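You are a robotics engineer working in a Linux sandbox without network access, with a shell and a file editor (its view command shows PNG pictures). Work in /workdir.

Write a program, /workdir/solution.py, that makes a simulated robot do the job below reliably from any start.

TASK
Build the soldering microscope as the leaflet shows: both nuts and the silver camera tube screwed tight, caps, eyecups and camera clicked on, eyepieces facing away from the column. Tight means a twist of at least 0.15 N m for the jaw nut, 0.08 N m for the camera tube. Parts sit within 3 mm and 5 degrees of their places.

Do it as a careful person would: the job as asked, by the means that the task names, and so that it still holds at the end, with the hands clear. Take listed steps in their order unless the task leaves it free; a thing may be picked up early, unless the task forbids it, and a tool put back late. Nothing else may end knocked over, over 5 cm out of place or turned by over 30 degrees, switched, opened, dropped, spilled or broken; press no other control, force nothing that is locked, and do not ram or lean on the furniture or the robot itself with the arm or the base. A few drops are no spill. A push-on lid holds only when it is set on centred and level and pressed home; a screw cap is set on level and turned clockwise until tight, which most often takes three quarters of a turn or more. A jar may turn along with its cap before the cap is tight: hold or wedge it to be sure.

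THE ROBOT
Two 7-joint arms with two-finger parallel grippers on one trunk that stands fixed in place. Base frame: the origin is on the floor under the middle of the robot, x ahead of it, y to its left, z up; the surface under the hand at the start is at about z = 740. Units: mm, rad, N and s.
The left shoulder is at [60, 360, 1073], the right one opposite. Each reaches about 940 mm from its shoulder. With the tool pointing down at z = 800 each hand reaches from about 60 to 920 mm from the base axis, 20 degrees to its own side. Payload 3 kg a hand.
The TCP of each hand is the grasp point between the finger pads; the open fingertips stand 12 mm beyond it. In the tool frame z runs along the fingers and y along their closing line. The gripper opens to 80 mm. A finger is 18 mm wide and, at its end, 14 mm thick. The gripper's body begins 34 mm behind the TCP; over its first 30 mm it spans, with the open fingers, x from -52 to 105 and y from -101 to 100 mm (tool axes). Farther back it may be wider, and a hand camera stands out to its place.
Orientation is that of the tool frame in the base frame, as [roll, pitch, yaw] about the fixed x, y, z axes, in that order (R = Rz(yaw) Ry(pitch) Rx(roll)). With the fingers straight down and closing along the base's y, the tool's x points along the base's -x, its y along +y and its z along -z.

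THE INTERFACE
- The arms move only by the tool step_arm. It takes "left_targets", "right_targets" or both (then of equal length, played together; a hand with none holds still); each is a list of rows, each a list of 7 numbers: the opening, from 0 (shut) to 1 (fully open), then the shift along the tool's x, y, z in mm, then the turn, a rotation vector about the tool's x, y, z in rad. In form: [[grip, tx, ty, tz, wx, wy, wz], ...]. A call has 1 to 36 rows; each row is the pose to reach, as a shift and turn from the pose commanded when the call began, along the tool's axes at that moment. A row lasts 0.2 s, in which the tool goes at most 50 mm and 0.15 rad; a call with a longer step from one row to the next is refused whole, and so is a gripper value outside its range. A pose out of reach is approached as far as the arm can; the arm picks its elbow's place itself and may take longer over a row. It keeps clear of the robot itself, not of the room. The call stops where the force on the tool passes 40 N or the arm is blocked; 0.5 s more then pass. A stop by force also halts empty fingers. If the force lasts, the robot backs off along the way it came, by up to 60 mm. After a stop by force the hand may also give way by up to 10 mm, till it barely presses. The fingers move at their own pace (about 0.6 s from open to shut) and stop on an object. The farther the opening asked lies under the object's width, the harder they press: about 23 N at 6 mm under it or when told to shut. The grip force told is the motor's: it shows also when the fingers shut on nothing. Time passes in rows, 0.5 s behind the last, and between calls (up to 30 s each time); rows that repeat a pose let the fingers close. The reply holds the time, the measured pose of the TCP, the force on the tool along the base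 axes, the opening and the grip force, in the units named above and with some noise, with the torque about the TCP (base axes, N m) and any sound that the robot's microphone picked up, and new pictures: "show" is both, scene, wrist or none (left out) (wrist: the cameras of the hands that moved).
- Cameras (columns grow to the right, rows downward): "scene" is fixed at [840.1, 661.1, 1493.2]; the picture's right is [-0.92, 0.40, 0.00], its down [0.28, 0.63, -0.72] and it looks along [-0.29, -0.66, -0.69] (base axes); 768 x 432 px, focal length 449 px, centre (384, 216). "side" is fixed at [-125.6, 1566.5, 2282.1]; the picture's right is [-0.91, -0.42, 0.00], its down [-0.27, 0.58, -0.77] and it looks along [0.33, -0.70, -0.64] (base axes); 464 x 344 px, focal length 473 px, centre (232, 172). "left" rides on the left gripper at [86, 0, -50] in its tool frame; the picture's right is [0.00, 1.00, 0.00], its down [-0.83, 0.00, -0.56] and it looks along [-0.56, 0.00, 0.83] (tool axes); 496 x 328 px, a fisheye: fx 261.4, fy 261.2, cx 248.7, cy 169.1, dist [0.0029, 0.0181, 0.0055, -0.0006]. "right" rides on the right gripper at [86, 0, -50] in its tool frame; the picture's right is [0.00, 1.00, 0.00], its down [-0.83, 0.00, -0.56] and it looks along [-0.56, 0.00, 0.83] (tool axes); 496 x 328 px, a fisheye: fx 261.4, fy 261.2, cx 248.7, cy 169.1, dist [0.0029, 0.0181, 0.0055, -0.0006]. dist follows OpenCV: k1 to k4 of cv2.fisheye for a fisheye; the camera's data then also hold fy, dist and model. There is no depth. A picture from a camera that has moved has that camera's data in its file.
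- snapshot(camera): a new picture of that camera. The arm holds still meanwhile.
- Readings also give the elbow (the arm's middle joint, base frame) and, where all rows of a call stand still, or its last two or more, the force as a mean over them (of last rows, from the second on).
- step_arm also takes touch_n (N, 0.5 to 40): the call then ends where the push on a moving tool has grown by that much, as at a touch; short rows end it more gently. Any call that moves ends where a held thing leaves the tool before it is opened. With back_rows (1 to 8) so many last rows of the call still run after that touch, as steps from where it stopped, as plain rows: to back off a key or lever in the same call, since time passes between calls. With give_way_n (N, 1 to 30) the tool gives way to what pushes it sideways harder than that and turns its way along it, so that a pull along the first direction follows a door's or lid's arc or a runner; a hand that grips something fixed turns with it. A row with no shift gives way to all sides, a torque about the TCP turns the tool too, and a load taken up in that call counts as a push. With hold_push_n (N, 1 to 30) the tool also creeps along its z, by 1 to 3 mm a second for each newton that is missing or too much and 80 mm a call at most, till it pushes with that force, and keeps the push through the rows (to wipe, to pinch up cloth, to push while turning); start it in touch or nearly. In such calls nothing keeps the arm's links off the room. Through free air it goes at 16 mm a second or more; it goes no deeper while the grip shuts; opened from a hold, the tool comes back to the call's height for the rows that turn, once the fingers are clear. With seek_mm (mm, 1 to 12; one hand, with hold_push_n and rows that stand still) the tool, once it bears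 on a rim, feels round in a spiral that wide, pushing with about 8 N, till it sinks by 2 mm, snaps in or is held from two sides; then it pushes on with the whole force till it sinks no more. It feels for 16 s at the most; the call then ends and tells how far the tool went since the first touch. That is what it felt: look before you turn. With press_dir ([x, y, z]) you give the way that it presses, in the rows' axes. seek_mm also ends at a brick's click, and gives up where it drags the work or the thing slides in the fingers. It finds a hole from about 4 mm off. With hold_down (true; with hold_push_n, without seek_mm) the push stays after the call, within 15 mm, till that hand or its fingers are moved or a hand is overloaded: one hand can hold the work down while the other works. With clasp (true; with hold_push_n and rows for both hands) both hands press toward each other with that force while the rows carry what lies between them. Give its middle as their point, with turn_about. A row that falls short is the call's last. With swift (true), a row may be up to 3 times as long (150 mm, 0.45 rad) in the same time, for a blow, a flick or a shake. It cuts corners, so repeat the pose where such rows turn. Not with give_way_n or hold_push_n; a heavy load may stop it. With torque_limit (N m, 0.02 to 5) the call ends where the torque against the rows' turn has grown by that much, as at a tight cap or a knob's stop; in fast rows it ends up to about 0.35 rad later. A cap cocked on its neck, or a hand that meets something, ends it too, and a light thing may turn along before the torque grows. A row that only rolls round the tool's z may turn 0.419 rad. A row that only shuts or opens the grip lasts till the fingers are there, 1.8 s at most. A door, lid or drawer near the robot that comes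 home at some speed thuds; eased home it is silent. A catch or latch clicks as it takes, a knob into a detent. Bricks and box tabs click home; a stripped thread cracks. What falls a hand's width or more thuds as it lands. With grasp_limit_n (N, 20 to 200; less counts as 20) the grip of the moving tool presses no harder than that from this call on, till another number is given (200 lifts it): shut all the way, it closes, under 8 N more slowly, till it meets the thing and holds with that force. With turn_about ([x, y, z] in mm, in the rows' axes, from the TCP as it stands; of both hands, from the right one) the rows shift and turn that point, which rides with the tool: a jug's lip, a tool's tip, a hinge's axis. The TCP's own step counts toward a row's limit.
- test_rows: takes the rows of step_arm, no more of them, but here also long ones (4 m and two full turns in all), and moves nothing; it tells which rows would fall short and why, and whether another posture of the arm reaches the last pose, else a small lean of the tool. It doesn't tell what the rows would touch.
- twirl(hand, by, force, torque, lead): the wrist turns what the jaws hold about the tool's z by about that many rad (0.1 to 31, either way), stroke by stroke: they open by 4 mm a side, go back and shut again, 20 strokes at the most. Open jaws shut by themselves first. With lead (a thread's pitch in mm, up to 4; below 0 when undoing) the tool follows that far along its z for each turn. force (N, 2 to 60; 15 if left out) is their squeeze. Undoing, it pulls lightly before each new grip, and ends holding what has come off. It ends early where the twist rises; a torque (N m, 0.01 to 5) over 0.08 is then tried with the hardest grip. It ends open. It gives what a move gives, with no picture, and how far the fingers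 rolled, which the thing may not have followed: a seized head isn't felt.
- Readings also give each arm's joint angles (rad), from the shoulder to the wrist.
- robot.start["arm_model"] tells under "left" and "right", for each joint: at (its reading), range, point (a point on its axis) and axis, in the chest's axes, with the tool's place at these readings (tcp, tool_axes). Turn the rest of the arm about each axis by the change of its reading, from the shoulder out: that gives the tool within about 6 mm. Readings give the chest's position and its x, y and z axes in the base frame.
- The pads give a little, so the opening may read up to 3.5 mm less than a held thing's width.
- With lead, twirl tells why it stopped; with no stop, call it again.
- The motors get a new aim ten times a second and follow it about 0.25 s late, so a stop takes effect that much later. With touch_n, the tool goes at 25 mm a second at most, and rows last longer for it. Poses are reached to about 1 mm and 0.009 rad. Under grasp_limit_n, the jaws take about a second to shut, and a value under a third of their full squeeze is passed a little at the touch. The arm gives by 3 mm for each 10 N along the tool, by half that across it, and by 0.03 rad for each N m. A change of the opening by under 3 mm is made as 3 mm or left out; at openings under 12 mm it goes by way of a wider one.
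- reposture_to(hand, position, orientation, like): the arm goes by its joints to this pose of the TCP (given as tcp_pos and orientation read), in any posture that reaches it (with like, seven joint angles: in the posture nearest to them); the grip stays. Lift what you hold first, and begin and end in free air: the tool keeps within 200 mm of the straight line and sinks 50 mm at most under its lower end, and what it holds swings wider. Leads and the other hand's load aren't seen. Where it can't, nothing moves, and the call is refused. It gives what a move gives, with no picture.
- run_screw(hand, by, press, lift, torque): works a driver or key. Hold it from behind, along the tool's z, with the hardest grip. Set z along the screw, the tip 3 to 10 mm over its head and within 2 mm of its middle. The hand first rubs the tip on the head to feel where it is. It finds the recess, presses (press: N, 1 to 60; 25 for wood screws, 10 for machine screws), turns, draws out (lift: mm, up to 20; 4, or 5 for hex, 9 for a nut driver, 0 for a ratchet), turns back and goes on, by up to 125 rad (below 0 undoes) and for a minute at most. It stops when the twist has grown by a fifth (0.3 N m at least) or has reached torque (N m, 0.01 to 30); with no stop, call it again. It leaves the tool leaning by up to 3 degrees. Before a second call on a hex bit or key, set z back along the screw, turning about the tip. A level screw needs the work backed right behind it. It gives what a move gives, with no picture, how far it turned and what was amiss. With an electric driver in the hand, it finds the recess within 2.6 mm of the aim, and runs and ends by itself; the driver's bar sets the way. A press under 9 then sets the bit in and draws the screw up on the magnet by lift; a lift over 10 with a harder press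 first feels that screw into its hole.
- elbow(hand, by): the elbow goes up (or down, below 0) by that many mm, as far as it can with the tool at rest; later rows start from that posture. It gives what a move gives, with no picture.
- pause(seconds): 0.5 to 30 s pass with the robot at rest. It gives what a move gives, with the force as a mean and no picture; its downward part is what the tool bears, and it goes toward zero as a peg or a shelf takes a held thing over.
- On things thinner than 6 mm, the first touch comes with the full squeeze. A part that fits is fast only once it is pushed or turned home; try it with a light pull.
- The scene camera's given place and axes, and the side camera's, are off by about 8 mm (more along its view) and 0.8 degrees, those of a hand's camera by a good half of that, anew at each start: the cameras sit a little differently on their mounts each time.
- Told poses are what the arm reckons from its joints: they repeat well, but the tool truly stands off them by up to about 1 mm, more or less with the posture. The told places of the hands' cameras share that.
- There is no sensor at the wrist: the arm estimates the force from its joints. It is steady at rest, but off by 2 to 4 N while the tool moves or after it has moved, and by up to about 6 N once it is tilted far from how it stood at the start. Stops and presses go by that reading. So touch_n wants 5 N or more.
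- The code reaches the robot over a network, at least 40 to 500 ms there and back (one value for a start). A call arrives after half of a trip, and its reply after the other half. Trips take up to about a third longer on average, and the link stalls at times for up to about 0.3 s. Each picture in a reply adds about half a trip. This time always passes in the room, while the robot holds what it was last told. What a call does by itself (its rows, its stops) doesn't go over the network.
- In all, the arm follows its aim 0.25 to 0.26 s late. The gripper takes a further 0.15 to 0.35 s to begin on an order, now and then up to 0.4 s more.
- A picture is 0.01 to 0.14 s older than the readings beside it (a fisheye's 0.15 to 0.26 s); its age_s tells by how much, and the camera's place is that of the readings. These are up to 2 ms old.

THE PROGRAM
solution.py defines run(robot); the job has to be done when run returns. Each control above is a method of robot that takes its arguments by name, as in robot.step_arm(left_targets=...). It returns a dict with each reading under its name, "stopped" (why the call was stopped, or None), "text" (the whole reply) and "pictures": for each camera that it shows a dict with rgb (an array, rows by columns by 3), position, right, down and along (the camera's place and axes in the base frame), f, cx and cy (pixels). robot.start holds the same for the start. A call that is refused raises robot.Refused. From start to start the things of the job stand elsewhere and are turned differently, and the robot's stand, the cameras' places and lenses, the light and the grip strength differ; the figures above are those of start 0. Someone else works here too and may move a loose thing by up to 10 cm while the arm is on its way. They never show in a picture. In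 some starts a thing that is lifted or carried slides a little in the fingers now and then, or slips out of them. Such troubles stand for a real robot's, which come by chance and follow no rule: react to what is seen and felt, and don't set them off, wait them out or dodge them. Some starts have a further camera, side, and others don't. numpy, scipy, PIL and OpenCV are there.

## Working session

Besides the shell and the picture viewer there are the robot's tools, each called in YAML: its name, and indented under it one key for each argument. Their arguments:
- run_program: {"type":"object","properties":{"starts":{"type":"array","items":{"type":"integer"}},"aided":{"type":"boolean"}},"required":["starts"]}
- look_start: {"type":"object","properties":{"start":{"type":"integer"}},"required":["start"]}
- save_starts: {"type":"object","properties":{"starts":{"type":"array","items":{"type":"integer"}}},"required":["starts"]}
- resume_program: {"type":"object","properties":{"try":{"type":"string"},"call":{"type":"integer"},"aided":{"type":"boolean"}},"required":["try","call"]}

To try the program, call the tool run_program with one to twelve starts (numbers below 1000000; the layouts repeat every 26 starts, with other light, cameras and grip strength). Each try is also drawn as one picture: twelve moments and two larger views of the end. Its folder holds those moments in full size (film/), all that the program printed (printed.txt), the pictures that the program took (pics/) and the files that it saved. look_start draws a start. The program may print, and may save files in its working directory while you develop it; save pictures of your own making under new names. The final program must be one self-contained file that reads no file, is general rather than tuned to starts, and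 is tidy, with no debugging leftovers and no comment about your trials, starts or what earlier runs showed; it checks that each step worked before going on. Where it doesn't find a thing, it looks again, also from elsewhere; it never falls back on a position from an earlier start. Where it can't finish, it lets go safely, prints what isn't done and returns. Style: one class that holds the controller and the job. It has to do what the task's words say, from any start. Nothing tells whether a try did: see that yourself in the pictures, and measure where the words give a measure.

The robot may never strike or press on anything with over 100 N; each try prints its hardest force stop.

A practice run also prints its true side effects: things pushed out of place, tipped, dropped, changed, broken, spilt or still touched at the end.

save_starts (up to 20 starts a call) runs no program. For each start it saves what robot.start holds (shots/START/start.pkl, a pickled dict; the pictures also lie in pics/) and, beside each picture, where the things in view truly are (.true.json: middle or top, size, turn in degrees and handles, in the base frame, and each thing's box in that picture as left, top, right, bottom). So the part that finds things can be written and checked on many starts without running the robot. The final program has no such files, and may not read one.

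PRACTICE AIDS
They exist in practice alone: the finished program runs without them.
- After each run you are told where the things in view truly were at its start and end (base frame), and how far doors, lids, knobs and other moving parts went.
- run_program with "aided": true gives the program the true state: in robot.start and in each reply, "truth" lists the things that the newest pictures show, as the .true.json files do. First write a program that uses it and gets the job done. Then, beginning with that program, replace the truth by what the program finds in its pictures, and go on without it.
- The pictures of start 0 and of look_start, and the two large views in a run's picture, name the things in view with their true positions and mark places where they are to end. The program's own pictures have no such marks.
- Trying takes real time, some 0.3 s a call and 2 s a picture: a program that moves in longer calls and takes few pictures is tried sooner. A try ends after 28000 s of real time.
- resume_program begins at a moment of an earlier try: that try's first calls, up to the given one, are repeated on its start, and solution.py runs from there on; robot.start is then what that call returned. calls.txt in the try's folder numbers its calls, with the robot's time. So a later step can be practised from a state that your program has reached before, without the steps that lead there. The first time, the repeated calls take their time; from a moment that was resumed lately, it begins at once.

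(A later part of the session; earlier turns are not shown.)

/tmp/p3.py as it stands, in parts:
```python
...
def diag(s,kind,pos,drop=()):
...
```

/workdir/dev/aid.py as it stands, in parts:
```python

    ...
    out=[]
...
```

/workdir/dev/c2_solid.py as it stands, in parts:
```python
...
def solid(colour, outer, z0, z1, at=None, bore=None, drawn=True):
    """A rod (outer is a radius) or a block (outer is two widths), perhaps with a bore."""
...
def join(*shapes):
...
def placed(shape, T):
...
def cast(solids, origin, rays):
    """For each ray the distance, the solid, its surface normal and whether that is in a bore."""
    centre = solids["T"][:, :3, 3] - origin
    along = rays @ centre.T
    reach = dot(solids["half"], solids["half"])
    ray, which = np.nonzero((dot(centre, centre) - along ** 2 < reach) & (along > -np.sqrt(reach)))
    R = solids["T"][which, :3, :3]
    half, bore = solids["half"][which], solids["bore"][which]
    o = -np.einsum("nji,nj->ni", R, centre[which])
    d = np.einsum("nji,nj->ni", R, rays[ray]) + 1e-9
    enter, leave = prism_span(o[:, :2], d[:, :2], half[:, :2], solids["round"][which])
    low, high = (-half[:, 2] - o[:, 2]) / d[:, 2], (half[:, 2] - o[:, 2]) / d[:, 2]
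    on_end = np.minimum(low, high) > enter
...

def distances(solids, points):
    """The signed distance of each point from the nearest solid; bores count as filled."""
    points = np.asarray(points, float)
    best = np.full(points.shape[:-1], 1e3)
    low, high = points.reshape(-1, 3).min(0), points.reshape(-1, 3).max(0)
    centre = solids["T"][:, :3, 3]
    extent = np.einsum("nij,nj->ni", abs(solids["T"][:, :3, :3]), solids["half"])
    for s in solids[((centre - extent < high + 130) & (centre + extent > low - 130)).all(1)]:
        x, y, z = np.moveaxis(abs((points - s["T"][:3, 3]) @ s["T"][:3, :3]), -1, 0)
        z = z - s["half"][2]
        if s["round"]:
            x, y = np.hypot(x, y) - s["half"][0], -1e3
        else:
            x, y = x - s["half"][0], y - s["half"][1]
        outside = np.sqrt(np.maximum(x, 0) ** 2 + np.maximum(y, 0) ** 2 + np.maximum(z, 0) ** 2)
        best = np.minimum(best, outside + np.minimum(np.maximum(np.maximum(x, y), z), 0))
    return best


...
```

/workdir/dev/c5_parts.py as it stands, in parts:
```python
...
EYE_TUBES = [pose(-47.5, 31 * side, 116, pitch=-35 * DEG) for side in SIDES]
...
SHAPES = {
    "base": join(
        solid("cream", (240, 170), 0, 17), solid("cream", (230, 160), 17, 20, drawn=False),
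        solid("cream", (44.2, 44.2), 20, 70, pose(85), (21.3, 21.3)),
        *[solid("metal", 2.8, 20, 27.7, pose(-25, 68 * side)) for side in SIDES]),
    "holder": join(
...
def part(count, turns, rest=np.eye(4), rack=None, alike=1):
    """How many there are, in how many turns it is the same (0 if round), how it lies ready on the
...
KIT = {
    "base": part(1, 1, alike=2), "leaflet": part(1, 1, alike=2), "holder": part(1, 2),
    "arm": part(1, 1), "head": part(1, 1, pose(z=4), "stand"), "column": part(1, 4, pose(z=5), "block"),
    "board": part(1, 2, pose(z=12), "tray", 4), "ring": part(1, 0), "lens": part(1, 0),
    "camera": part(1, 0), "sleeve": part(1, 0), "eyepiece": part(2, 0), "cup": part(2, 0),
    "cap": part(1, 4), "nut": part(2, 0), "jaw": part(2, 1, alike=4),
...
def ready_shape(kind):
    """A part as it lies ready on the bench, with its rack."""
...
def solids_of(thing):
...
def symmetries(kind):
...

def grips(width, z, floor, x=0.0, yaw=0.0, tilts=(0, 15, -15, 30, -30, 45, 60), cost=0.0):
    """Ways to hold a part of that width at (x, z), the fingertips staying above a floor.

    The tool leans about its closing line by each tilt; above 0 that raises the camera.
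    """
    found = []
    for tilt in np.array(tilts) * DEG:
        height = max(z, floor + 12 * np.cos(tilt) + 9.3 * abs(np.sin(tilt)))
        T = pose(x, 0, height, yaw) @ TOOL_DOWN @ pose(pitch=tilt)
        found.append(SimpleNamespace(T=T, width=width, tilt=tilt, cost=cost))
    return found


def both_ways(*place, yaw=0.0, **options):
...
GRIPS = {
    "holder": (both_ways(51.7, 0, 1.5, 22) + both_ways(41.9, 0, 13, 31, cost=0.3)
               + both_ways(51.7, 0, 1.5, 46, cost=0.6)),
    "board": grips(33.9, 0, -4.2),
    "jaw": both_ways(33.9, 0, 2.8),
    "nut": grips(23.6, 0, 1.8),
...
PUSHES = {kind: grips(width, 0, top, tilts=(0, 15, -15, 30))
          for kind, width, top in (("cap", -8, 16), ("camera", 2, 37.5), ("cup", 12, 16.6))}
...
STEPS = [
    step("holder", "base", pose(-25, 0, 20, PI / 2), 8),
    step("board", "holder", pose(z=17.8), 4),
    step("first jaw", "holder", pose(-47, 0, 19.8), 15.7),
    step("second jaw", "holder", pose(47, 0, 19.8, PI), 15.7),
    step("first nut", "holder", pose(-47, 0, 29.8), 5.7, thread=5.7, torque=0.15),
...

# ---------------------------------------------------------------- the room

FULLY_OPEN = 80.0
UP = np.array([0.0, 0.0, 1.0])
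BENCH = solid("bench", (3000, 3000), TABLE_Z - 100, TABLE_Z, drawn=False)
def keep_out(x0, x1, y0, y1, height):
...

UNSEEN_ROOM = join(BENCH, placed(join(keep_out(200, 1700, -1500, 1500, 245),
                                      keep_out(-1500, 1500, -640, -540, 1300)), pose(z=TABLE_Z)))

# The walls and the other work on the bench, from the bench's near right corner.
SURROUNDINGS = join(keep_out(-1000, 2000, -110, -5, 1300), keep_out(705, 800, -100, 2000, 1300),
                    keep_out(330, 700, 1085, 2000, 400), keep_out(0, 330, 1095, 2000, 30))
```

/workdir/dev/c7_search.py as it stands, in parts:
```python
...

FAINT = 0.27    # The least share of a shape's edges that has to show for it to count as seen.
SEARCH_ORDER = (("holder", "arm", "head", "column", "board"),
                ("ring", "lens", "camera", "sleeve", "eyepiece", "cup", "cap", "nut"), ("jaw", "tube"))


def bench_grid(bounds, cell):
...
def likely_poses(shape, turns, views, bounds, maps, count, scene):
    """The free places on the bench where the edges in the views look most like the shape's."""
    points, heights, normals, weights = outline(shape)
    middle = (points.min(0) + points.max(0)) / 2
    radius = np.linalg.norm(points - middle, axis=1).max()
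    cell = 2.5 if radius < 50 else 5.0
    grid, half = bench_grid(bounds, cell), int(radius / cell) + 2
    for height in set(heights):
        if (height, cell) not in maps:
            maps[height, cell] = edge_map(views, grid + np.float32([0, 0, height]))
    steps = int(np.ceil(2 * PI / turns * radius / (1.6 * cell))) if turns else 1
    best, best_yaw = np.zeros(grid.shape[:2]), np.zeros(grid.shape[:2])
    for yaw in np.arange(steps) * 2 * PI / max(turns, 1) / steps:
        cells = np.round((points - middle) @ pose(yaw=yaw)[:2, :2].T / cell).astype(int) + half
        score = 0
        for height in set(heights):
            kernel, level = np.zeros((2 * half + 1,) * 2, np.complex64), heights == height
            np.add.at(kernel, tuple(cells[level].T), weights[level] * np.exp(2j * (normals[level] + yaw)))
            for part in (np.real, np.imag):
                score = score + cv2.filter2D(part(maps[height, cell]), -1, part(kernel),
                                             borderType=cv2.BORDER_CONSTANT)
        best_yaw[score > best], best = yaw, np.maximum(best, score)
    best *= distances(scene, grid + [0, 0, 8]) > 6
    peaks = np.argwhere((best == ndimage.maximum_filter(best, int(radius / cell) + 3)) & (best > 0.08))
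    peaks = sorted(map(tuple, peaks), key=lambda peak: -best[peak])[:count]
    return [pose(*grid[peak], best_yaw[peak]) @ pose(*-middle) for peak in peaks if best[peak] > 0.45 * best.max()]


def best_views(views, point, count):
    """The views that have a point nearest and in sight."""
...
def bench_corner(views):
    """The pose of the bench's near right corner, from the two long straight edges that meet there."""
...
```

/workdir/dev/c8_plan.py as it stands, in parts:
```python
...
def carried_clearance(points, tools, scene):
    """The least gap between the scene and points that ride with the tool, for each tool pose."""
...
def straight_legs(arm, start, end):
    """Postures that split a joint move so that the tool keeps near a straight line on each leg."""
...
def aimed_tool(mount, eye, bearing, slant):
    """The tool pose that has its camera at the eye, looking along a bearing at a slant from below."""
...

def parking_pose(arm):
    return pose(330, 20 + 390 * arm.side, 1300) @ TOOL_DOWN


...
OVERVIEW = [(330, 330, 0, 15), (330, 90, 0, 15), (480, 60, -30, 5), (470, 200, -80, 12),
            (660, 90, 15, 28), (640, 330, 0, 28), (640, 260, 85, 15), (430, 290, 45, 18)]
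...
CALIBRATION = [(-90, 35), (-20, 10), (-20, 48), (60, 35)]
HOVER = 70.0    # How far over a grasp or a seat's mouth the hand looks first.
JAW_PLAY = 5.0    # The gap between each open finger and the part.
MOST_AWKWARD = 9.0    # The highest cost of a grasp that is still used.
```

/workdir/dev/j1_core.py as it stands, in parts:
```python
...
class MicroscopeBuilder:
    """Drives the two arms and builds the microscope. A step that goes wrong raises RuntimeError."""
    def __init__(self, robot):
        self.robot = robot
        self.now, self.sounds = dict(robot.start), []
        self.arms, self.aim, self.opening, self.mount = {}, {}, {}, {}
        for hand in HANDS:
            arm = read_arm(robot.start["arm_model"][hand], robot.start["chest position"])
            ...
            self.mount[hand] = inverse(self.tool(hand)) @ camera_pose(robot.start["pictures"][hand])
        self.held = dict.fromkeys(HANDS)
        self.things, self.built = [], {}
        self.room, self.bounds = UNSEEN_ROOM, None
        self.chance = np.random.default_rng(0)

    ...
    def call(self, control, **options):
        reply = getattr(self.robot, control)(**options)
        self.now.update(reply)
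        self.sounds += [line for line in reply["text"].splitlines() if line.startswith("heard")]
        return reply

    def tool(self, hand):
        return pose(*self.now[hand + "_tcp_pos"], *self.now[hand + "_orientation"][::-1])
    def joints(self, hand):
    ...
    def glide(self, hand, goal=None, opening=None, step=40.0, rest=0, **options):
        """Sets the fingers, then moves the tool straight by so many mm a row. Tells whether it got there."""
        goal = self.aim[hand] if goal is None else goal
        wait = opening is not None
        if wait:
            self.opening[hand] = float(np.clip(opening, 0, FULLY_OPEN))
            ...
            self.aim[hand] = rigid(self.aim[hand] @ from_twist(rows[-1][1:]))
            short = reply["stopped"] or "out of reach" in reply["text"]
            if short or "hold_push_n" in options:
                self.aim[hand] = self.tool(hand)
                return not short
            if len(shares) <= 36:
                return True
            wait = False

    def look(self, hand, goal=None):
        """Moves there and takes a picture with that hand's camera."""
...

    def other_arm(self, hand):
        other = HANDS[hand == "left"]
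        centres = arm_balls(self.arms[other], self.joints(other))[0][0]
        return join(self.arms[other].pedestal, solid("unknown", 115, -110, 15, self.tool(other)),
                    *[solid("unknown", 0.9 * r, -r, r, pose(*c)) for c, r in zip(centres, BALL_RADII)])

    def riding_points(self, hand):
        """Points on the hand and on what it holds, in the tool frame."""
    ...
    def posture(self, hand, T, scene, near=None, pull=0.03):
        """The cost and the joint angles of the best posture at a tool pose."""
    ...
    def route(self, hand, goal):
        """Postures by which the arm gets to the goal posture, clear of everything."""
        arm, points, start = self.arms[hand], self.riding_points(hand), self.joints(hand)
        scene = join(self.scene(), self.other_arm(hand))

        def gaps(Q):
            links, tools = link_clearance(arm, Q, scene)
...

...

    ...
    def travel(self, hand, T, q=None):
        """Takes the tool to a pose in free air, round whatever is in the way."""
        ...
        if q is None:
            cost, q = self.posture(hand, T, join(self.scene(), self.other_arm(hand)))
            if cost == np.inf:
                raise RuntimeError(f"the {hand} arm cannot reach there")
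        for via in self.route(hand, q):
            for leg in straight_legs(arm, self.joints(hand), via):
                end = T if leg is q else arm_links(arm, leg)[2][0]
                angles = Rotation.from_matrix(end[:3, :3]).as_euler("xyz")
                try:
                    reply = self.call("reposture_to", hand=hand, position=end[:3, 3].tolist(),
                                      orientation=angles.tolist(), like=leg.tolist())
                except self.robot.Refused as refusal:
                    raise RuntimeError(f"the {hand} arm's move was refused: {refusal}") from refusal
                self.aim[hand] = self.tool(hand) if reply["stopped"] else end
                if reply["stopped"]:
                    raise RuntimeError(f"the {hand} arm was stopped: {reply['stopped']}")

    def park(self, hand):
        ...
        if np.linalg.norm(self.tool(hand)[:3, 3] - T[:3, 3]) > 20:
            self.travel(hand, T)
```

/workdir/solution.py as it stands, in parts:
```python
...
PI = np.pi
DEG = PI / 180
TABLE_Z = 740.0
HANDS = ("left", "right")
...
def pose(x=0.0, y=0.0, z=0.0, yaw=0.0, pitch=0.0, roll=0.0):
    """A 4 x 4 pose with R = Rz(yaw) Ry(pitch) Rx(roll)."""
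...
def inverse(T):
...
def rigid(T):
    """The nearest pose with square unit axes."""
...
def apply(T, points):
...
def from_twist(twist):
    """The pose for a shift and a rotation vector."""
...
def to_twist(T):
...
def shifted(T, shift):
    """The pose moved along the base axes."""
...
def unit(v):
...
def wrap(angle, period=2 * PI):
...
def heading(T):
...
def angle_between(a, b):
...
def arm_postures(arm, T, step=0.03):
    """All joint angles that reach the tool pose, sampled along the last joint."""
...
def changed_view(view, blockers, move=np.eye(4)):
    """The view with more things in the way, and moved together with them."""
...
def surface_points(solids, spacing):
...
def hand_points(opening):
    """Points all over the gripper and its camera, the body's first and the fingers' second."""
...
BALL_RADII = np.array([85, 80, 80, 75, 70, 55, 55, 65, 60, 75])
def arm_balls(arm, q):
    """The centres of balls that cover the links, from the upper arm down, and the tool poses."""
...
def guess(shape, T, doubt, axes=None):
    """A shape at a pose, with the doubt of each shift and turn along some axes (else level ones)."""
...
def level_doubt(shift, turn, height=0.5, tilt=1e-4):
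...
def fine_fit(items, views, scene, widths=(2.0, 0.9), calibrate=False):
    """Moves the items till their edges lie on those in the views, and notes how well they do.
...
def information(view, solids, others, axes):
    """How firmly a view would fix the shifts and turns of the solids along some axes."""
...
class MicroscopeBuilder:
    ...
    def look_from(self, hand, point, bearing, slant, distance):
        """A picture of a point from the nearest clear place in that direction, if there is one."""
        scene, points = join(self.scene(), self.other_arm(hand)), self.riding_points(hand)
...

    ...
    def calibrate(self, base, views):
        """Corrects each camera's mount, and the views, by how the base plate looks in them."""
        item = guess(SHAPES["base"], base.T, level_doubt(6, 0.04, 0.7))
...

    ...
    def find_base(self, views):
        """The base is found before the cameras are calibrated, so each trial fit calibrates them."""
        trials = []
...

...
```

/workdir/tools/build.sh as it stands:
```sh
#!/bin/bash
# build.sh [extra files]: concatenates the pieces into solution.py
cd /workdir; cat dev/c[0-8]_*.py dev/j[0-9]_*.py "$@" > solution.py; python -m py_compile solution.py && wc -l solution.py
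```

View /workdir/view/a.png

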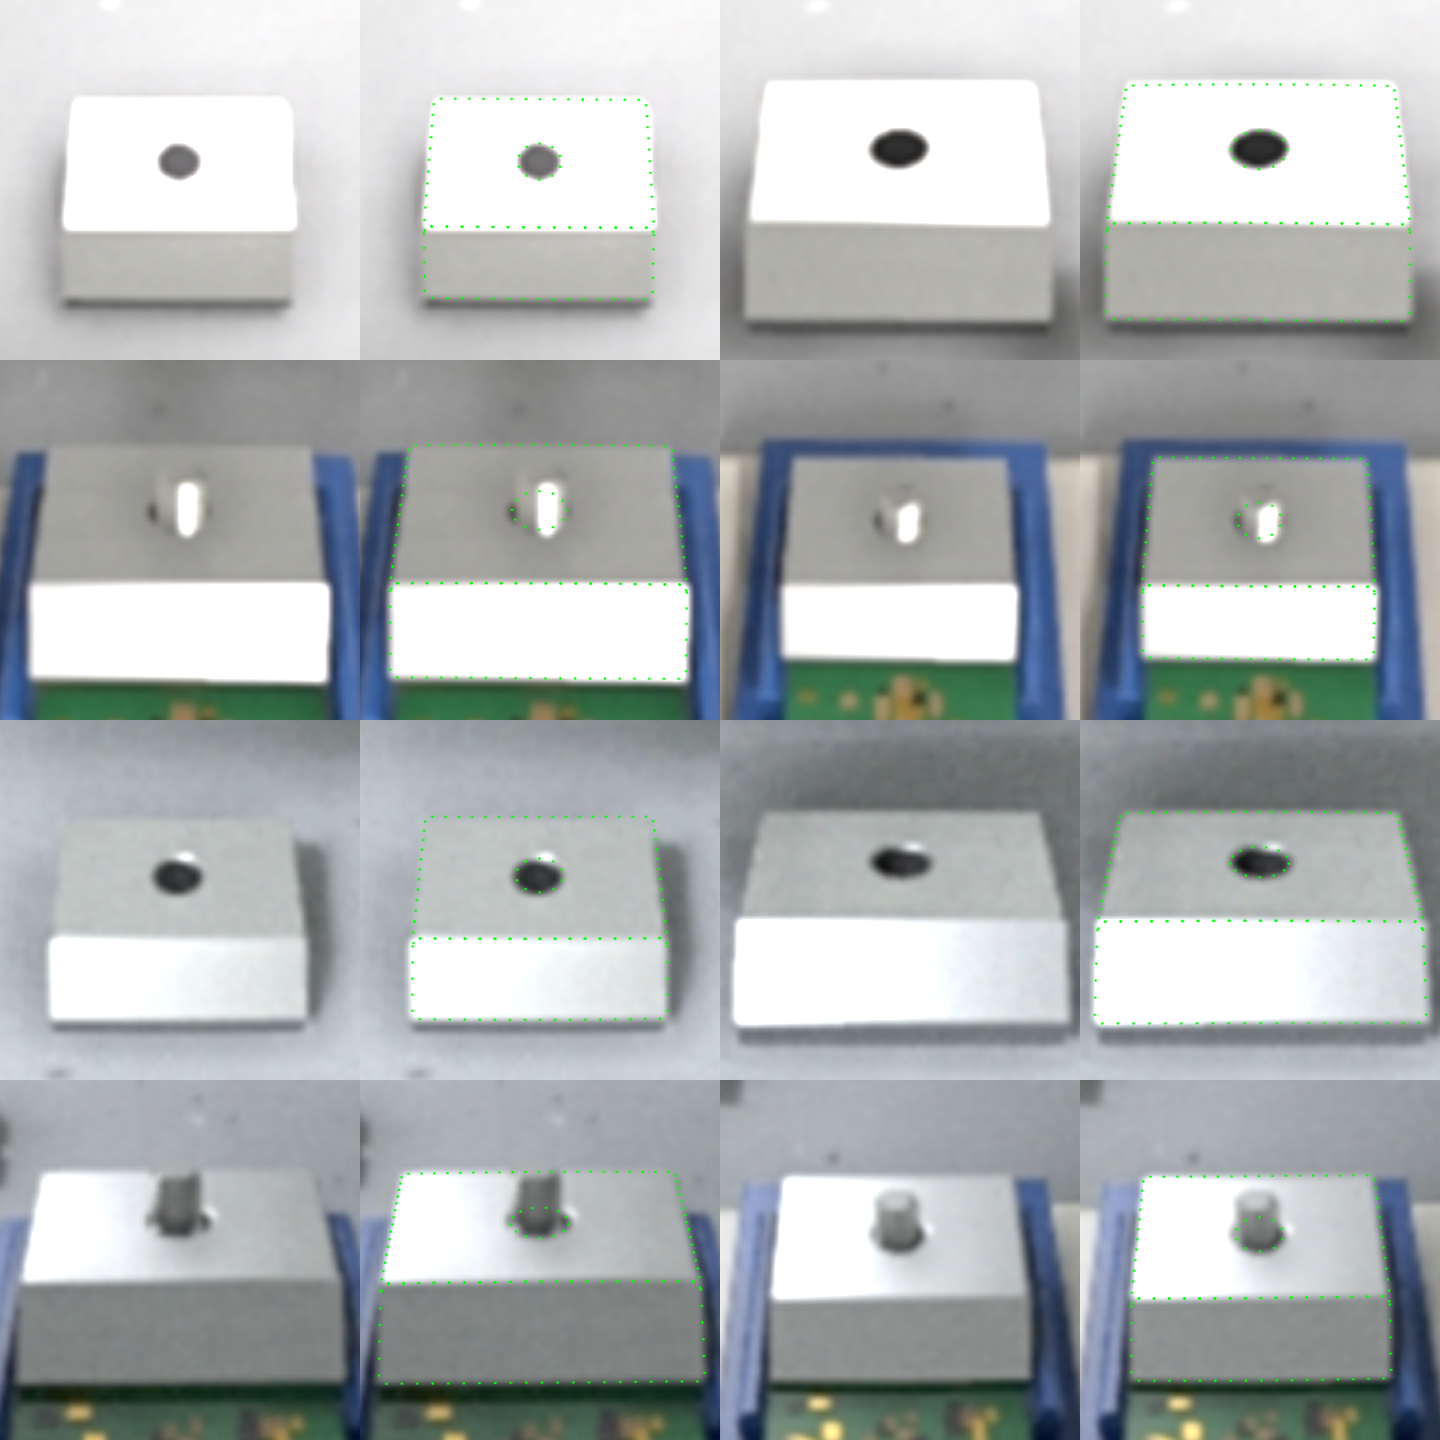

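```bash
cd /workdir; cat > /tmp/ed.py <<'E'
def sub(f,a,b):
    f='/workdir/dev/'+f; s=open(f).read(); assert s.count(a)==1,(f,a,s.count(a)); open(f,'w').write(s.replace(a,b))
E
cp /tmp/ed.py tools/ed.py
python - <<'E'
exec(open('/workdir/tools/ed.py').read())
sub('c2_solid.py','''def distances(solids, points):''','''def extents(solids):
    """How far each solid reaches from its middle along the base axes."""
    return np.einsum("nij,nj->ni", abs(solids["T"][:, :3, :3]), solids["half"])


def tops(solids):
    return solids["T"][:, 2, 3] + extents(solids)[:, 2]


def distances(solids, points):''')
sub('c2_solid.py','''    centre = solids["T"][:, :3, 3]
    extent = np.einsum("nij,nj->ni", abs(solids["T"][:, :3, :3]), solids["half"])
''','''    centre, extent = solids["T"][:, :3, 3], extents(solids)
''')
sub('c5_parts.py','''tilts=(0, 15, -15, 30, -30, 45, 60), cost=0.0):''','''tilts=(0, 15, -15, 30, -30, 45, 60), cost=0.0, skew=0.0):''')
sub('c5_parts.py','''    The tool leans about its closing line by each tilt; above 0 that raises the camera.
''','''    The tool leans about its closing line by each tilt; above 0 that raises the camera. A light
    part may be taken askew: the pads then turn it square.
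''')
sub('c5_parts.py','tilt=tilt, cost=cost))','tilt=tilt, cost=cost, skew=skew))')
sub('c5_parts.py','''    "jaw": both_ways(33.9, 0, 2.8),''','''    "jaw": (both_ways(33.9, 0, 2.8) + both_ways(33.9, 0, 2.8, cost=2.5, skew=0.2)
            + both_ways(33.9, 0, 2.8, cost=2.5, skew=-0.2)),''')
sub('c5_parts.py','''# ---------------------------------------------------------------- the room
''','''def microscope(base):
    """The solids of the base at this pose and of each step's part on it."""
    poses = {"base": base}
    for entry in STEPS:
        poses[entry.name] = poses[entry.support] @ entry.seat
    return [placed(SHAPES[name.split()[-1]], T) for name, T in poses.items()]


# ---------------------------------------------------------------- the room
''')
sub('c5_parts.py','''UNSEEN_ROOM = join(BENCH, placed(join(keep_out(200, 1700, -1500, 1500, 245),
                                      keep_out(-1500, 1500, -640, -540, 1300)), pose(z=TABLE_Z)))
''','''def layer(height):
    """The space over the bench up to a height."""
    return placed(keep_out(200, 1700, -1500, 1500, height), pose(z=TABLE_Z))


UNSEEN_ROOM = join(BENCH, layer(245), placed(keep_out(-1500, 1500, -640, -540, 1300), pose(z=TABLE_Z)))
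''')
sub('c7_search.py','''FAINT = 0.27    # The least share of a shape's edges that has to show for it to count as seen.
SEARCH_ORDER = (("holder", "arm", "head", "column", "board"),
                ("ring", "lens", "camera", "sleeve", "eyepiece", "cup", "cap", "nut"), ("jaw", "tube"))
''','''# The share of a shape's edges that has to show: to be worth a closer look, to count as seen where
# it is expected, and to count as found.
HINT, FAINT, CLEAR = 0.17, 0.25, 0.38

SEARCH_ORDER = (("column", "head", "arm", "holder", "board"),
                ("sleeve", "eyepiece", "ring", "camera", "lens", "cup", "cap", "nut"), ("jaw", "tube"))
''')
sub('c7_search.py','''best[peak] > 0.45 * best.max()]''','''best[peak] > 0.35 * best.max()]''')
sub('c8_plan.py','''MOST_AWKWARD =''','''SQUEEZE = 8.0    # How far under a part's width the fingers are told to shut.
GIVE = 0.3    # By how many mm the arm gives for each newton.
MOST_AWKWARD =''')
sub('c8_plan.py','''def parking_pose(arm):''','''def opening_for(grip):
    return min(grip.width + 2 * JAW_PLAY, FULLY_OPEN)


def parking_pose(arm):''')
f='j1_core.py'
sub(f,'''        self.held = dict.fromkeys(HANDS)
        self.things, self.built = [], {}
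''','''        self.held, self.stance = dict.fromkeys(HANDS), dict.fromkeys(HANDS)
        self.things, self.built, self.hints = [], {}, {kind: [] for kind in KIT}
''')
sub(f,'''        reply = getattr(self.robot, control)(**options)
        self.now.update(reply)
''','''        try:
            reply = getattr(self.robot, control)(**options)
        except self.robot.Refused as refusal:
            raise RuntimeError(f"{control} was refused: {refusal}") from refusal
        self.now.update(reply)
''')
sub(f,'''        """Sets the fingers, then moves the tool straight by so many mm a row. Tells whether it got there."""''',
'''        """Sets the fingers, then moves the tool straight by so many mm a row. Tells whether it got there.

        Only a move that feels its way may stop short.
        """''')
sub(f,'''            short = reply["stopped"] or "out of reach" in reply["text"]
            if short or "hold_push_n" in options:
                self.aim[hand] = self.tool(hand)
                return not short
''','''            short = reply["stopped"] or "out of reach" in reply["text"]
            if short or "hold_push_n" in options:
                self.aim[hand] = self.tool(hand)
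                if "left the tool" in reply["text"] or not ("touch_n" in options or "hold_push_n" in options):
                    raise RuntimeError(f"the {hand} hand stopped short: {reply['stopped'] or 'out of reach'}")
                return not short
''')
sub(f,'''    def other_arm(self, hand):
        other = HANDS[hand == "left"]
        centres = arm_balls(self.arms[other], self.joints(other))[0][0]
        return join(self.arms[other].pedestal, solid("unknown", 115, -110, 15, self.tool(other)),
                    *[solid("unknown", 0.9 * r, -r, r, pose(*c)) for c, r in zip(centres, BALL_RADII)])
''','''    def obstacles(self, hand):
        """The scene, the other arm, and the space in which parts that are missing may stand."""
        other = HANDS[hand == "left"]
        centres = arm_balls(self.arms[other], self.joints(other))[0][0]
        return join(self.scene(), self.arms[other].pedestal, solid("unknown", 115, -110, 15, self.tool(other)),
                    *[solid("unknown", 0.9 * r, -r, r, pose(*c)) for c, r in zip(centres, BALL_RADII)],
                    *[layer(tops(ready_shape(kind)).max()) for kind in GRIPS if self.missing(kind)])
''')
sub(f,'''        scene = join(self.scene(), self.other_arm(hand))

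        def gaps''','''        scene = self.obstacles(hand)

        def gaps''')
sub(f,'''            cost, q = self.posture(hand, T, join(self.scene(), self.other_arm(hand)))''','''            cost, q = self.posture(hand, T, self.obstacles(hand))''')
sub(f,'''        for via in self.route(hand, q):
            for leg in straight_legs(arm, self.joints(hand), via):
''','''        for via in self.route(hand, q):
            self.stance[hand] = None
            for leg in straight_legs(arm, self.joints(hand), via):
''')
sub(f,'''                try:
                    reply = self.call("reposture_to", hand=hand, position=end[:3, 3].tolist(),
                                      orientation=angles.tolist(), like=leg.tolist())
                except self.robot.Refused as refusal:
                    raise RuntimeError(f"the {hand} arm's move was refused: {refusal}") from refusal
''','''                reply = self.call("reposture_to", hand=hand, position=end[:3, 3].tolist(),
                                  orientation=angles.tolist(), like=leg.tolist())
''')
sub(f,'''            self.travel(hand, T)
''','''            self.travel(hand, T)

    def make_way(self, hand):
        self.park(HANDS[hand == "left"])

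    def reach_for(self, stance):
        """Takes a hand to where its straight way to a grasp begins."""
        hand = stance.hand
        self.make_way(hand)
        self.travel(hand, stance.high, stance.q)
        self.stance[hand] = stance
        if not self.held[hand]:
            self.opening[hand] = opening_for(stance.grip)

    def back_off(self, hand):
        """Draws a hand back along that straight way."""
        stance = self.stance[hand]
        way = unit(stance.way)
        left = (stance.high[:3, 3] - self.aim[hand][:3, 3]) @ way
        if left > 20:
            self.glide(hand, shifted(self.aim[hand], 15 * way), step=5)
        if left > 3:
            self.glide(hand, shifted(self.aim[hand], (stance.high[:3, 3] - self.aim[hand][:3, 3]) @ way * way))
''')
E
cat > dev/j2_see.py <<'E'

    # ------------------------------------------------------------ finding things

    def look_from(self, hand, point, bearing, slant, distance):
        """A picture of a point from the nearest clear place in that direction, if there is one."""
        self.make_way(hand)
        scene, points = self.obstacles(hand), self.riding_points(hand)
        back = -apply(pose(yaw=bearing, pitch=-slant), [0, 0, -1.0])
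        for further in range(0, 240, 30):
            T = aimed_tool(self.mount[hand], point + back * (distance + further), bearing, slant)
            if carried_clearance(points, T[None], join(scene, self.arms[hand].pedestal))[0] > 30:
                cost, q = self.posture(hand, T, scene)
                if cost < 2.5:
                    self.travel(hand, T, q)
                    return [self.look(hand)]
        return []

    def overview(self, stray=0.0):
        """Pictures from high up that cover the bench, from places that stray so far from the usual."""
        views = []
        for hand in HANDS:
            side = self.arms[hand].side
            for x, y, bearing, slant in OVERVIEW:
                eye = np.r_[[x, y * side] + self.chance.uniform(-stray, stray, 2), 1130]
                views += self.look_from(hand, eye, bearing * side * DEG, slant * DEG, 0)
        return views

    def look_about(self, point):
        """Close pictures of a place from several sides."""
        views = []
        for hand in sorted(HANDS, key=lambda hand: np.linalg.norm(self.arms[hand].point[0] - point)):
            ahead = np.arctan2(*(point - self.arms[hand].point[0])[1::-1])
            for turn, slant in ((-1.1, 0.5), (0, 0.15), (0, 0.7), (1.1, 0.5)) if len(views) < 3 else ():
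                views += self.look_from(hand, point, ahead + turn, slant, 200)
        return views

    def calibrate(self, base, views):
        """Corrects each camera's mount, and the views, by how the base plate looks in them."""
        item = guess(SHAPES["base"], base.T, level_doubt(6, 0.04, 0.7))
        errors = fine_fit([item], views, self.scene(base), (5, 3, 1.5, 0.9), calibrate=True)
        base.T = item.T
        for hand in HANDS:
            self.mount[hand] = self.mount[hand] @ from_twist(errors[hand])
        for view in views:
            view.T = view.tool @ self.mount[view.hand]

    def missing(self, kind):
        return KIT[kind].count - sum(thing.kind == kind for thing in self.things)

    def add(self, kind, T):
        """A thing has a support once it is built on. One that only sits there has a way to be lifted."""
        thing = SimpleNamespace(kind=kind, T=T, rack=None, support=None, lift=None, fast=False)
        self.things.append(thing)
        return thing

    def forget(self, thing, place):
        """Takes a thing for missing, and notes where to look for it first."""
        self.things = [other for other in self.things if other is not thing and other is not thing.rack]
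        self.hints[thing.kind] = [np.r_[place[:2], TABLE_Z]]

    def find_base(self, views):
        """The base is found before the cameras are calibrated, so each trial fit calibrates them."""
        trials = []
        for T in likely_poses(SHAPES["base"], 1, views, self.bounds, {}, 3, self.room):
            for yaw in (0, PI):
                trials.append(guess(SHAPES["base"], T @ pose(yaw=yaw), level_doubt(6, 0.04, 0.7)))
                fine_fit(trials[-1:], best_views(views, T[:3, 3], 8), BENCH, (4, 2, 1), calibrate=True)
        best = max(trials, key=lambda item: item.support, default=None)
        if best is None or best.support < FAINT:
            raise RuntimeError("the base is not found")
        return self.add("base", best.T)

    def candidates(self, kind, views, bounds, maps):
        """Fits of a part at the likeliest places, each with the support for a pose that looks alike."""
        entry, shape, scene = KIT[kind], ready_shape(kind), self.scene()
        turns = entry.turns or int(entry.alike > 1)
        doubt = [4, 15, 0.5, 1e-4, 0.02, 0.02] if kind == "leaflet" else level_doubt(4, 0.1 if turns else 1e-4)
        for T in likely_poses(shape, turns, views, bounds, maps, 4 + 3 * entry.count, scene):
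            near = best_views(views, T[:3, 3] + 10 * UP, 6)
            poses = [T @ pose(yaw=2 * PI * k / entry.alike) for k in range(max(1, entry.alike // max(turns, 1)))]
            *rivals, best = sorted((fit(shape, turned, doubt, near, scene, turned) for turned in poses),
                                   key=lambda item: item.support)
            best.kind, best.rival = kind, rivals[-1].support if rivals else 0.0
            yield best

    def find(self, kinds, views, place=None):
        """Adds the missing things of these kinds that the views show clearly on the bench, all over
        it or round a place, and notes where others may lie."""
        bounds, maps = np.array(self.bounds), {}
        if place is not None:
            bounds = np.clip(np.repeat(place[:2], 2) + [-140, 140, -140, 140], bounds[[0, 0, 2, 2]], bounds[[1, 1, 3, 3]])
        items = [item for kind in filter(self.missing, kinds) for item in self.candidates(kind, views, bounds, maps)]
        hints = {kind: [] for kind in kinds}
        for item in sorted(items, key=lambda item: -item.support):
            kind, points = item.kind, apply(item.T, surface_points(item.shape[item.shape["drawn"]], 10))
            if not self.missing(kind) or distances(join(*map(solids_of, self.things)), points).min() < -4:
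                continue
            close = place is not None and np.linalg.norm(item.T[:3, 3] - place) < 40
            if item.support > CLEAR and (close or kind == "leaflet" or item.rival < 0.85 * item.support):
                thing = self.add(kind, item.T @ KIT[kind].rest)
                thing.rack = KIT[kind].rack and self.add(KIT[kind].rack, item.T)
            elif item.support > (HINT if place is None else FAINT) and not close:
                hints[kind].append(item.T[:3, 3])
        for kind in kinds:
            self.hints[kind] = hints[kind][:3] + self.hints[kind]

    def search(self, kind):
        """Looks for the missing parts of a kind: where they may lie, and then all over the bench."""
        for _ in range(10):
            if not self.missing(kind):
                self.hints[kind] = []
                return
            place = self.hints[kind].pop(0) if self.hints[kind] else None
            views = self.overview(40) if place is None else self.look_about(place)
            if views:
                self.find([kind], views, place)
        raise RuntimeError(f"a {kind} is not found")

    def survey(self):
        """Finds the bench, the base and the parts, and calibrates the hand cameras on the way."""
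        views = self.overview(0 if self.bounds is None else 40)
        corner = bench_corner(views)
        x, y = corner[:2, 3]
        self.bounds = (x + 12, x + 650, y + 15, y + 1180)
        self.room, self.things = join(BENCH, placed(SURROUNDINGS, corner)), []
        base = self.built["base"] = self.find_base(views)
        self.calibrate(base, views)
        self.find(SEARCH_ORDER[0], views)
        self.find(["leaflet"], views)
        for hand in HANDS[::-1]:
            for bearing, slant in CALIBRATION:
                views += self.look_from(hand, apply(base.T, [10, 0, 25]),
                                        bearing * self.arms[hand].side * DEG, slant * DEG, 200)
        self.calibrate(base, views)
        for kinds in SEARCH_ORDER:
            self.find(kinds, views)
E
cat > dev/j3_plan.py <<'E'

    # ------------------------------------------------------------ choosing a grasp

    def stances(self, hand, grip, poses, way, scene):
        """The cheapest of the part's poses for a hand with that grip, which comes and goes by a way."""
        body, fingers = hand_points(opening_for(grip))
        scene_now = join(scene, self.arms[hand].pedestal)
        best = SimpleNamespace(cost=np.inf)
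        for T in poses:
            tool = T @ grip.T
            path = np.array([shifted(tool, way * share) for share in (0, 0.07, 0.2, 0.45, 0.7, 1)])
            if tool[2, 2] > 0.3 or not len(arm_postures(self.arms[hand], tool, 0.1)):
                continue
            body_gap = carried_clearance(body, path, scene_now).min()
            finger_gap = carried_clearance(fingers, path[:4], scene_now).min()
            cost = (max(22 - body_gap, 0) ** 2 / 150 + max(5 - finger_gap, 0) ** 2 / 15
                    + 0.75 * angle_between(way, -tool[:3, 2]) ** 2)
            if body_gap < 2.5 or finger_gap < 0.5 or cost > best.cost:
                continue
            low_cost, low = self.posture(hand, tool, scene, pull=0.02)
            if cost + low_cost < best.cost:
                high_cost, high = self.posture(hand, path[-1], scene, low, 1.0)
                cost += max(low_cost, (low_cost + high_cost) / 2)
                if cost < best.cost:
                    best = SimpleNamespace(cost=cost, hand=hand, grip=grip, T=T, way=way, high=path[-1], q=high)
        return best

    def best_stance(self, options, poses, way, scene):
        """The cheapest hand and grip for a part that stays where it is."""
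        return min((self.stances(hand, grip, poses, way, scene) for grip in options for hand in HANDS),
                   key=lambda stance: stance.cost)

    def plan(self, things, goals, way, away=()):
        """The cheapest choice of a thing, a hand and a grip to take it to one of the goal poses, if
        there is one with some other things out of the way."""
        best = SimpleNamespace(cost=MOST_AWKWARD, thing=None)
        for thing in things:
            scene, lift = self.scene(thing, *away), HOVER * UP if thing.lift is None else thing.lift
            for grip in sorted(GRIPS[thing.kind], key=lambda grip: grip.cost + grip.tilt ** 2):
                starts = [thing.T @ pose(yaw=grip.skew) @ turn for turn in symmetries(thing.kind)]
                for hand in HANDS if grip.cost + 0.4 < best.cost else ():
                    take = self.stances(hand, grip, starts, lift, scene)
                    if grip.cost + take.cost < best.cost:
                        put = self.stances(hand, grip, goals, way, scene)
                        cost = grip.cost + take.cost + put.cost
                        if cost < best.cost:
                            best = SimpleNamespace(cost=cost, thing=thing, take=take, put=put)
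        return best if best.thing else None

    def roomy_places(self, thing):
        """The places on the bench where a hand has most room, also once the microscope stands."""
        grid = bench_grid((self.bounds[0] + 45, 760, -400, 400), 15).reshape(-1, 3)
        scene = join(self.scene(thing)[1:], *microscope(self.built["base"].T))
        room = np.minimum(distances(scene, grid + 5 * UP) + 65,
                          distances(scene[tops(scene) > TABLE_Z + 36], grid + 36 * UP)).clip(0, 140)
        room -= 0.1 * abs(grid[:, 0] - 560) + 0.03 * np.linalg.norm(grid - thing.T[:3, 3], axis=1)
        for _ in range(5):
            place = grid[room.argmax()]
            room[np.linalg.norm(grid - place, axis=1) < 70] = -1e3
            yield place

    def plan_aside(self, thing, away=(), goals=None, way=None):
        """A plan that takes a part to a roomy place, and to one from where it can go on to the goals."""
        entry, scene = KIT[thing.kind], self.scene(thing)[1:]
        is_round = entry.turns == 0 and entry.alike == 1
        for place in () if entry.rack else self.roomy_places(thing):
            rests = []
            for yaw in [0] if is_round else np.arange(0, 2 * PI / max(entry.turns, 1), PI / 4):
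                there = SimpleNamespace(kind=thing.kind, T=pose(*place, yaw) @ entry.rest, lift=None)
                if (distances(scene, surface_points(solids_of(there), 15)).min() > 20
                        and (goals is None or self.plan([there], goals, way, [thing]))):
                    rests += [there.T @ turn for turn in symmetries(thing.kind)]
            plan = rests and self.plan([thing], rests, HOVER * UP, away)
            if plan:
                return plan

    def loose(self, kind=None):
        return [thing for thing in self.things
                if thing.kind in GRIPS and thing.support is None and kind in (None, thing.kind)]

    def set_aside(self, thing, goals=None, way=None, keep=()):
        """Moves a part to a roomy place, or else the neighbour that is in the way of it."""
        def gap(other):
            return distances(solids_of(other), thing.T[:3, 3])

        keep = [thing, *keep]
        neighbours = sorted((other for other in self.loose() if not other.rack and gap(other) < 170
                             and not any(other is kept for kept in keep)), key=gap)
        plan = self.plan_aside(thing, (), goals, way)
        if plan:
            self.pick(plan)
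            return self.set_down(plan.put)
        for count, neighbour in enumerate(neighbours, 1):
            away = neighbours[:count]
            if goals and self.plan([thing], goals, way, away) or self.plan_aside(thing, away, goals, way):
                return self.set_aside(neighbour, keep=keep)
        raise RuntimeError(f"no hand can get at the {thing.kind}")

    def hemmed_in(self, step):
        """The loose parts for a step that the microscope will be in the way of by then."""
        grown = join(*microscope(self.built["base"].T)[:STEPS.index(step) + 1])
        scene = join(self.scene(*[thing for thing in self.loose() if thing.kind != "column" or step.late]), grown)
        found = []
        for thing in self.loose(step.kind):
            if not thing.rack and distances(grown, thing.T[:3, 3]) < 220:
                starts = [thing.T @ turn for turn in symmetries(thing.kind)]
                if not any(self.stances(hand, grip, starts, HOVER * UP, scene).cost < 3
                           for grip in GRIPS[thing.kind] for hand in HANDS):
                    found.append(thing)
        return found
E
python - <<'E'
exec(open('/workdir/tools/ed.py').read())
sub('j3_plan.py','''        scene = join(self.scene(*[thing for thing in self.loose() if thing.kind != "column" or step.late]), grown)
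        found = []
''','''        scene, found = join(self.scene(*self.loose()), grown), []
''')
E
cat > dev/j4_hands.py <<'E'

    # ------------------------------------------------------------ close looks

    def with_load(self, view):
        thing = self.held[view.hand]
        if thing is None:
            return view
        return changed_view(view, placed(SHAPES[thing.kind], view.tool @ thing.in_hand))

    def sight(self, things, views, doubt, axes, start=np.eye(4)):
        """Fits things to the views as one body. Its pose is the move that corrects them."""
        return fit(join(*map(solids_of, things)), start, doubt,
                   [self.with_load(view) for view in views], self.scene(*things), axes)

    def carried_by(self, root):
        """A thing and all that is built on it."""
        return [root, *[t for thing in self.things if thing.support is root for t in self.carried_by(thing)]]

    def move(self, root, T):
        for thing in self.carried_by(root):
            thing.T = rigid(T @ thing.T)

    def locate(self, thing, views, doubt, axes=None):
        """Corrects a thing's pose by close views. Tells whether they show it."""
        item = self.sight([thing], views, doubt, thing.T if axes is None else axes)
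        if item.support > FAINT:
            self.move(thing, item.T)
        return item.support > FAINT

    def body_of(self, thing):
        """The head, which turns in its seat, if the thing is built on it, and else the base."""
        return thing if thing.kind in ("head", "base") else self.body_of(thing.support)

    def near(self, support, mouth):
        """The things that are fast to a support round a place."""
        return [thing for thing in self.carried_by(self.body_of(support))
                if distances(solids_of(thing), mouth[:3, 3]) < 40]

    def locate_work(self, support, mouth, views):
        """Corrects the pose of all that is fast to a support by how it looks round a place."""
        body = self.body_of(support)
        if body.kind == "head":
            doubt, axes = [1.5, 1.5, 0.8, 0.008, 0.008, 0.05], body.T @ pose(z=80)
        else:
            lean = 0.008 if "column" in self.built else 0.001
            doubt, axes = [1.5, 1.5, 0.8, lean, lean, 0.01], mouth
        item = self.sight(self.near(support, mouth), views, doubt, axes)
        if item.support > FAINT:
            self.move(body, item.T)
        return item.support > FAINT

    def look_round(self, hand, things, mouth):
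        """A view from where the tool is, and the two nearby that best fix things round a place."""
        first, scene = self.look(hand), self.obstacles(hand)
        solids, others = join(*map(solids_of, things)), self.scene(*things)
        points, start, q = self.riding_points(hand), self.aim[hand], self.joints(hand)
        across = unit(start[:3, 1] - mouth[:3, 2] * (start[:3, 1] @ mouth[:3, 2]))
        options = []
        for sideways in (-55, -20, 20, 55):
            for ahead in (-60, -30, 0, 30, 60):
                T = shifted(start, sideways * across + ahead * np.cross(across, mouth[:3, 2]))
                if carried_clearance(points, np.array([T, (T + start) / 2]), scene).min() > 12:
                    view = changed_view(self.with_load(first), join(), T @ inverse(start))
                    options.append((T, information(view, solids, others, mouth)))
        known = np.diag(np.array([2, 2, 1, 0.01, 0.01, 0.01]) ** -2.0)
        known += information(self.with_load(first), solids, others, mouth)
        views, usual = [first], self.posture(hand, start, scene, q, 3.0)[0]
        while options and len(views) < 3:
            best = np.argmin([np.linalg.inv(known + gain)[:2, :2].trace() for _, gain in options])
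            T, gain = options.pop(best)
            if self.posture(hand, T, scene, q, 3.0)[0] < usual + 1.5:
                if len(views) > 1 and carried_clearance(points, (T + self.aim[hand])[None] / 2, scene)[0] < 12:
                    self.glide(hand, start)
                views.append(self.look(hand, T))
                known += gain
                options = [option for option in options if np.linalg.norm(option[0] - T) > 38]
        self.glide(hand, start)
        return views

    def holds(self, hand):
        """Whether the opening fits the part. A rubber cup gives way, so there it tells nothing."""
        thing = self.held[hand]
        return thing.kind == "cup" or -4 < self.now[hand + "_grip_width"] - thing.origin.grip.width < 3

    def gauge(self, hand, views):
        """Corrects how the thing sits in the fingers: as before, or slid a little or far."""
        thing, tool = self.held[hand], views[-1].tool
        if not self.holds(hand):
            raise RuntimeError(f"the {thing.kind} is not held")
        riding = [changed_view(view, self.scene(), tool @ inverse(view.tool)) for view in views]
        best, needed = None, FAINT
        for shift, lean in ((0.2, 0.012), (2.5, 0.06), (6.0, 0.15)):
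            item = fit(SHAPES[thing.kind], tool @ thing.in_hand, [shift, 0.4, shift, 0.006, lean, 0.006],
                       riding, join(), tool)
            if item.support > needed:
                best, needed = item, 1.15 * item.support
        if best:
            thing.in_hand = inverse(tool) @ best.T

    # ------------------------------------------------------------ taking and putting

    def grasp(self, hand, T, grip):
        """Goes down on a part at that pose and shuts the fingers."""
        goal = T @ grip.T
        self.glide(hand, goal, step=5, touch_n=8)
        if np.linalg.norm(self.tool(hand)[:3, 3] - goal[:3, 3]) > 3:
            raise RuntimeError("the fingers met something")
        self.glide(hand, opening=grip.width - SQUEEZE)

    def pick(self, plan):
        thing, stance = plan.thing, plan.take
        hand, turn = stance.hand, inverse(thing.T) @ stance.T
        upright = KIT[thing.kind].turns == 0 and abs(thing.T[2, 2]) > 0.7
        self.reach_for(stance)
        views = []
        for height in (stance.way, 25 * unit(stance.way)):
            views.append(self.look(hand, shifted(thing.T @ turn @ stance.grip.T, height)))
            if not self.locate(thing, views, level_doubt(3, 1e-4 if upright else 0.05, 0.7), pose(*thing.T[:3, 3])):
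                self.forget(thing, thing.T[:3, 3])
                raise RuntimeError(f"the {thing.kind} is not where it was")
        stance.T = thing.T @ turn
        self.grasp(hand, stance.T, stance.grip)
        thing.origin, thing.in_hand = stance, inverse(self.tool(hand)) @ stance.T
        thing.in_hand[1, 3] = 0
        self.held[hand] = thing
        if not self.holds(hand):
            raise RuntimeError(f"the {thing.kind} is not in the fingers")
        self.back_off(hand)
        self.gauge(hand, [self.look(hand)])

    def ease_off(self, hand, way):
        """Draws back till the tool no longer pushes along a way."""
        push = max(-way @ self.now[hand + "_wrist_force"], 0)
        self.glide(hand, shifted(self.aim[hand], -way * GIVE * push), step=3, rest=1)
        self.aim[hand] = self.tool(hand)

    def press(self, hand, way, force, **options):
        """Pushes along a way with a force, and eases off again."""
        self.glide(hand, rest=4, hold_push_n=force, press_dir=(way @ self.aim[hand][:3, :3]).tolist(), **options)
        self.ease_off(hand, way)

    def press_home(self, hand, way):
        """Pushes harder and harder till there is a click. Tells whether there was one."""
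        for force in (12, 18, 24, 30):
            if not self.clicked():
                self.press(hand, way, force)
        return self.clicked()

    def clicked(self):
        return any("snap" in sound or "click" in sound for sound in self.sounds)

    def lower(self, hand, T, depth):
        """Brings the held part straight to a pose, feeling its way over the last so many mm."""
        goal, way = T @ inverse(self.held[hand].in_hand), unit(self.stance[hand].way)
        self.glide(hand, shifted(goal, way * (depth + 3)), step=8, rest=1)
        goal = self.aim[hand] @ inverse(self.tool(hand)) @ goal
        legs = [(depth - 8, 1.5, 7), (8, 5, 9)] if depth > 22 else []
        for height, pace, force in [*legs, (-3, 1.5, 7)]:
            if not self.glide(hand, shifted(goal, way * height), step=pace, touch_n=force):
                break

    def release(self, hand, T):
        """Lets go of the part, which is then at that pose, and draws back."""
        thing, self.held[hand] = self.held[hand], None
        thing.T = T
        self.glide(hand, opening=opening_for(self.stance[hand].grip))
        self.back_off(hand)

    def set_down(self, stance):
        hand, thing = stance.hand, self.held[stance.hand]
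        self.reach_for(stance)
        self.gauge(hand, [self.look(hand)])
        self.lower(hand, stance.T, 35)
        self.ease_off(hand, -unit(stance.way))
        thing.lift = thing.lift if stance is thing.origin else None
        self.release(hand, stance.T)

    def insert(self, hand, step, seat):
        """Lines the held part up with its seat and puts it in. Tells whether it went far enough."""
        thing, support = self.held[hand], self.built[step.support]

        def mouth():
            return support.T @ seat @ pose(z=step.lead)

        def short():
            return (inverse(support.T @ seat) @ self.tool(hand) @ thing.in_hand)[2, 3] - step.thread

        views = self.look_round(hand, self.near(support, mouth()), mouth())
        self.gauge(hand, views)
        self.locate_work(support, mouth(), views)
        self.locate(support, views, [0.5, 0.5, 0.3, 0.004, 0.004, 0.008 if KIT[support.kind].turns else 1e-4], mouth())
        way = mouth()[:3, 2]
        self.stance[hand].way = way * np.linalg.norm(self.stance[hand].way)
        self.gauge(hand, [self.look(hand, mouth() @ pose(z=12) @ inverse(thing.in_hand))])
        self.sounds = []
        self.lower(hand, support.T @ seat @ pose(z=step.thread), step.lead - step.thread)
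        if short() > 2.5 + 1.5 * step.click:
            self.press(hand, -way, 8, seek_mm=3)
        else:
            self.ease_off(hand, -way)
        if short() > 3 + 2 * step.click:
            return False
        thing.fast = step.click and self.press_home(hand, -way)
        return True

    def put(self, plan, step):
        thing, support, hand = plan.thing, self.built[step.support], plan.put.hand
        seat = inverse(support.T) @ plan.put.T
        self.reach_for(plan.put)
        for _ in range(3):
            if self.insert(hand, step, seat):
                break
            self.back_off(hand)
        else:
            raise RuntimeError("it does not go on")
        seat, thing.lift = seat @ pose(z=step.thread), plan.put.way
        self.release(hand, support.T @ seat)
        views = self.look_round(hand, [thing], thing.T)
        self.locate_work(support, thing.T, views)
        thing.T = support.T @ seat
        seen = self.locate(thing, views, [1.5, 1.5, 2, 0.015, 0.015, 0.02 if KIT[thing.kind].turns else 1e-4])
        self.note("off", step.name, seen, to_twist(inverse(support.T @ seat) @ thing.T) * [1, 1, 1, 57, 57, 57])
        thing.support = support
        self.built[step.name] = thing
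E
cat > dev/j5_screw.py <<'E'

    # ------------------------------------------------------------ screwing, pressing and straightening

    def come_over(self, step, options, turns, height):
        """Takes a hand over a built part with one of these grips, and looks where the part is now.

        Returns the stance and the part's pose, as it is to be held, on its support.
        """
        thing, support = self.built[step.name], self.built[step.support]
        seats = [support.T @ step.seat @ pose(z=height) @ turn for turn in turns]
        stance = self.best_stance(options, seats, 55 * seats[0][:3, 2], self.scene(thing))
        if stance.cost > MOST_AWKWARD:
            raise RuntimeError(f"no hand can get at the {step.name}")
        seat = inverse(support.T) @ stance.T
        self.reach_for(stance)
        self.locate_work(support, thing.T, self.look_round(stance.hand, self.near(support, thing.T), thing.T))
        return stance, seat

    def free_turns(self, hand, T, grip, scene, most):
        """The angles, at most so far apart, between which a hand can turn a part about its z."""
        body, fingers = hand_points(opening_for(grip))
        ends = []
        for sign in (-1, 1):
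            angle, q = 0.0, self.joints(hand)
            usual = self.posture(hand, T @ grip.T, scene, q, 1.0)[0]
            while abs(angle) < most:
                tool = T @ pose(yaw=angle + 0.1 * sign) @ grip.T
                cost, q = self.posture(hand, tool, scene, q, 1.0)
                if (cost > usual + 1 or carried_clearance(body, tool[None], scene)[0] < 8
                        or carried_clearance(fingers, tool[None], scene)[0] < 0.5):
                    break
                angle += 0.1 * sign
            ends.append(angle)
        if ends[1] - ends[0] <= most:
            return ends
        middle = np.clip(0, ends[0] + most / 2, ends[1] - most / 2)
        return middle - most / 2, middle + most / 2

    def screw(self, step):
        """Turns a part down its thread stroke by stroke, till it resists twice running.

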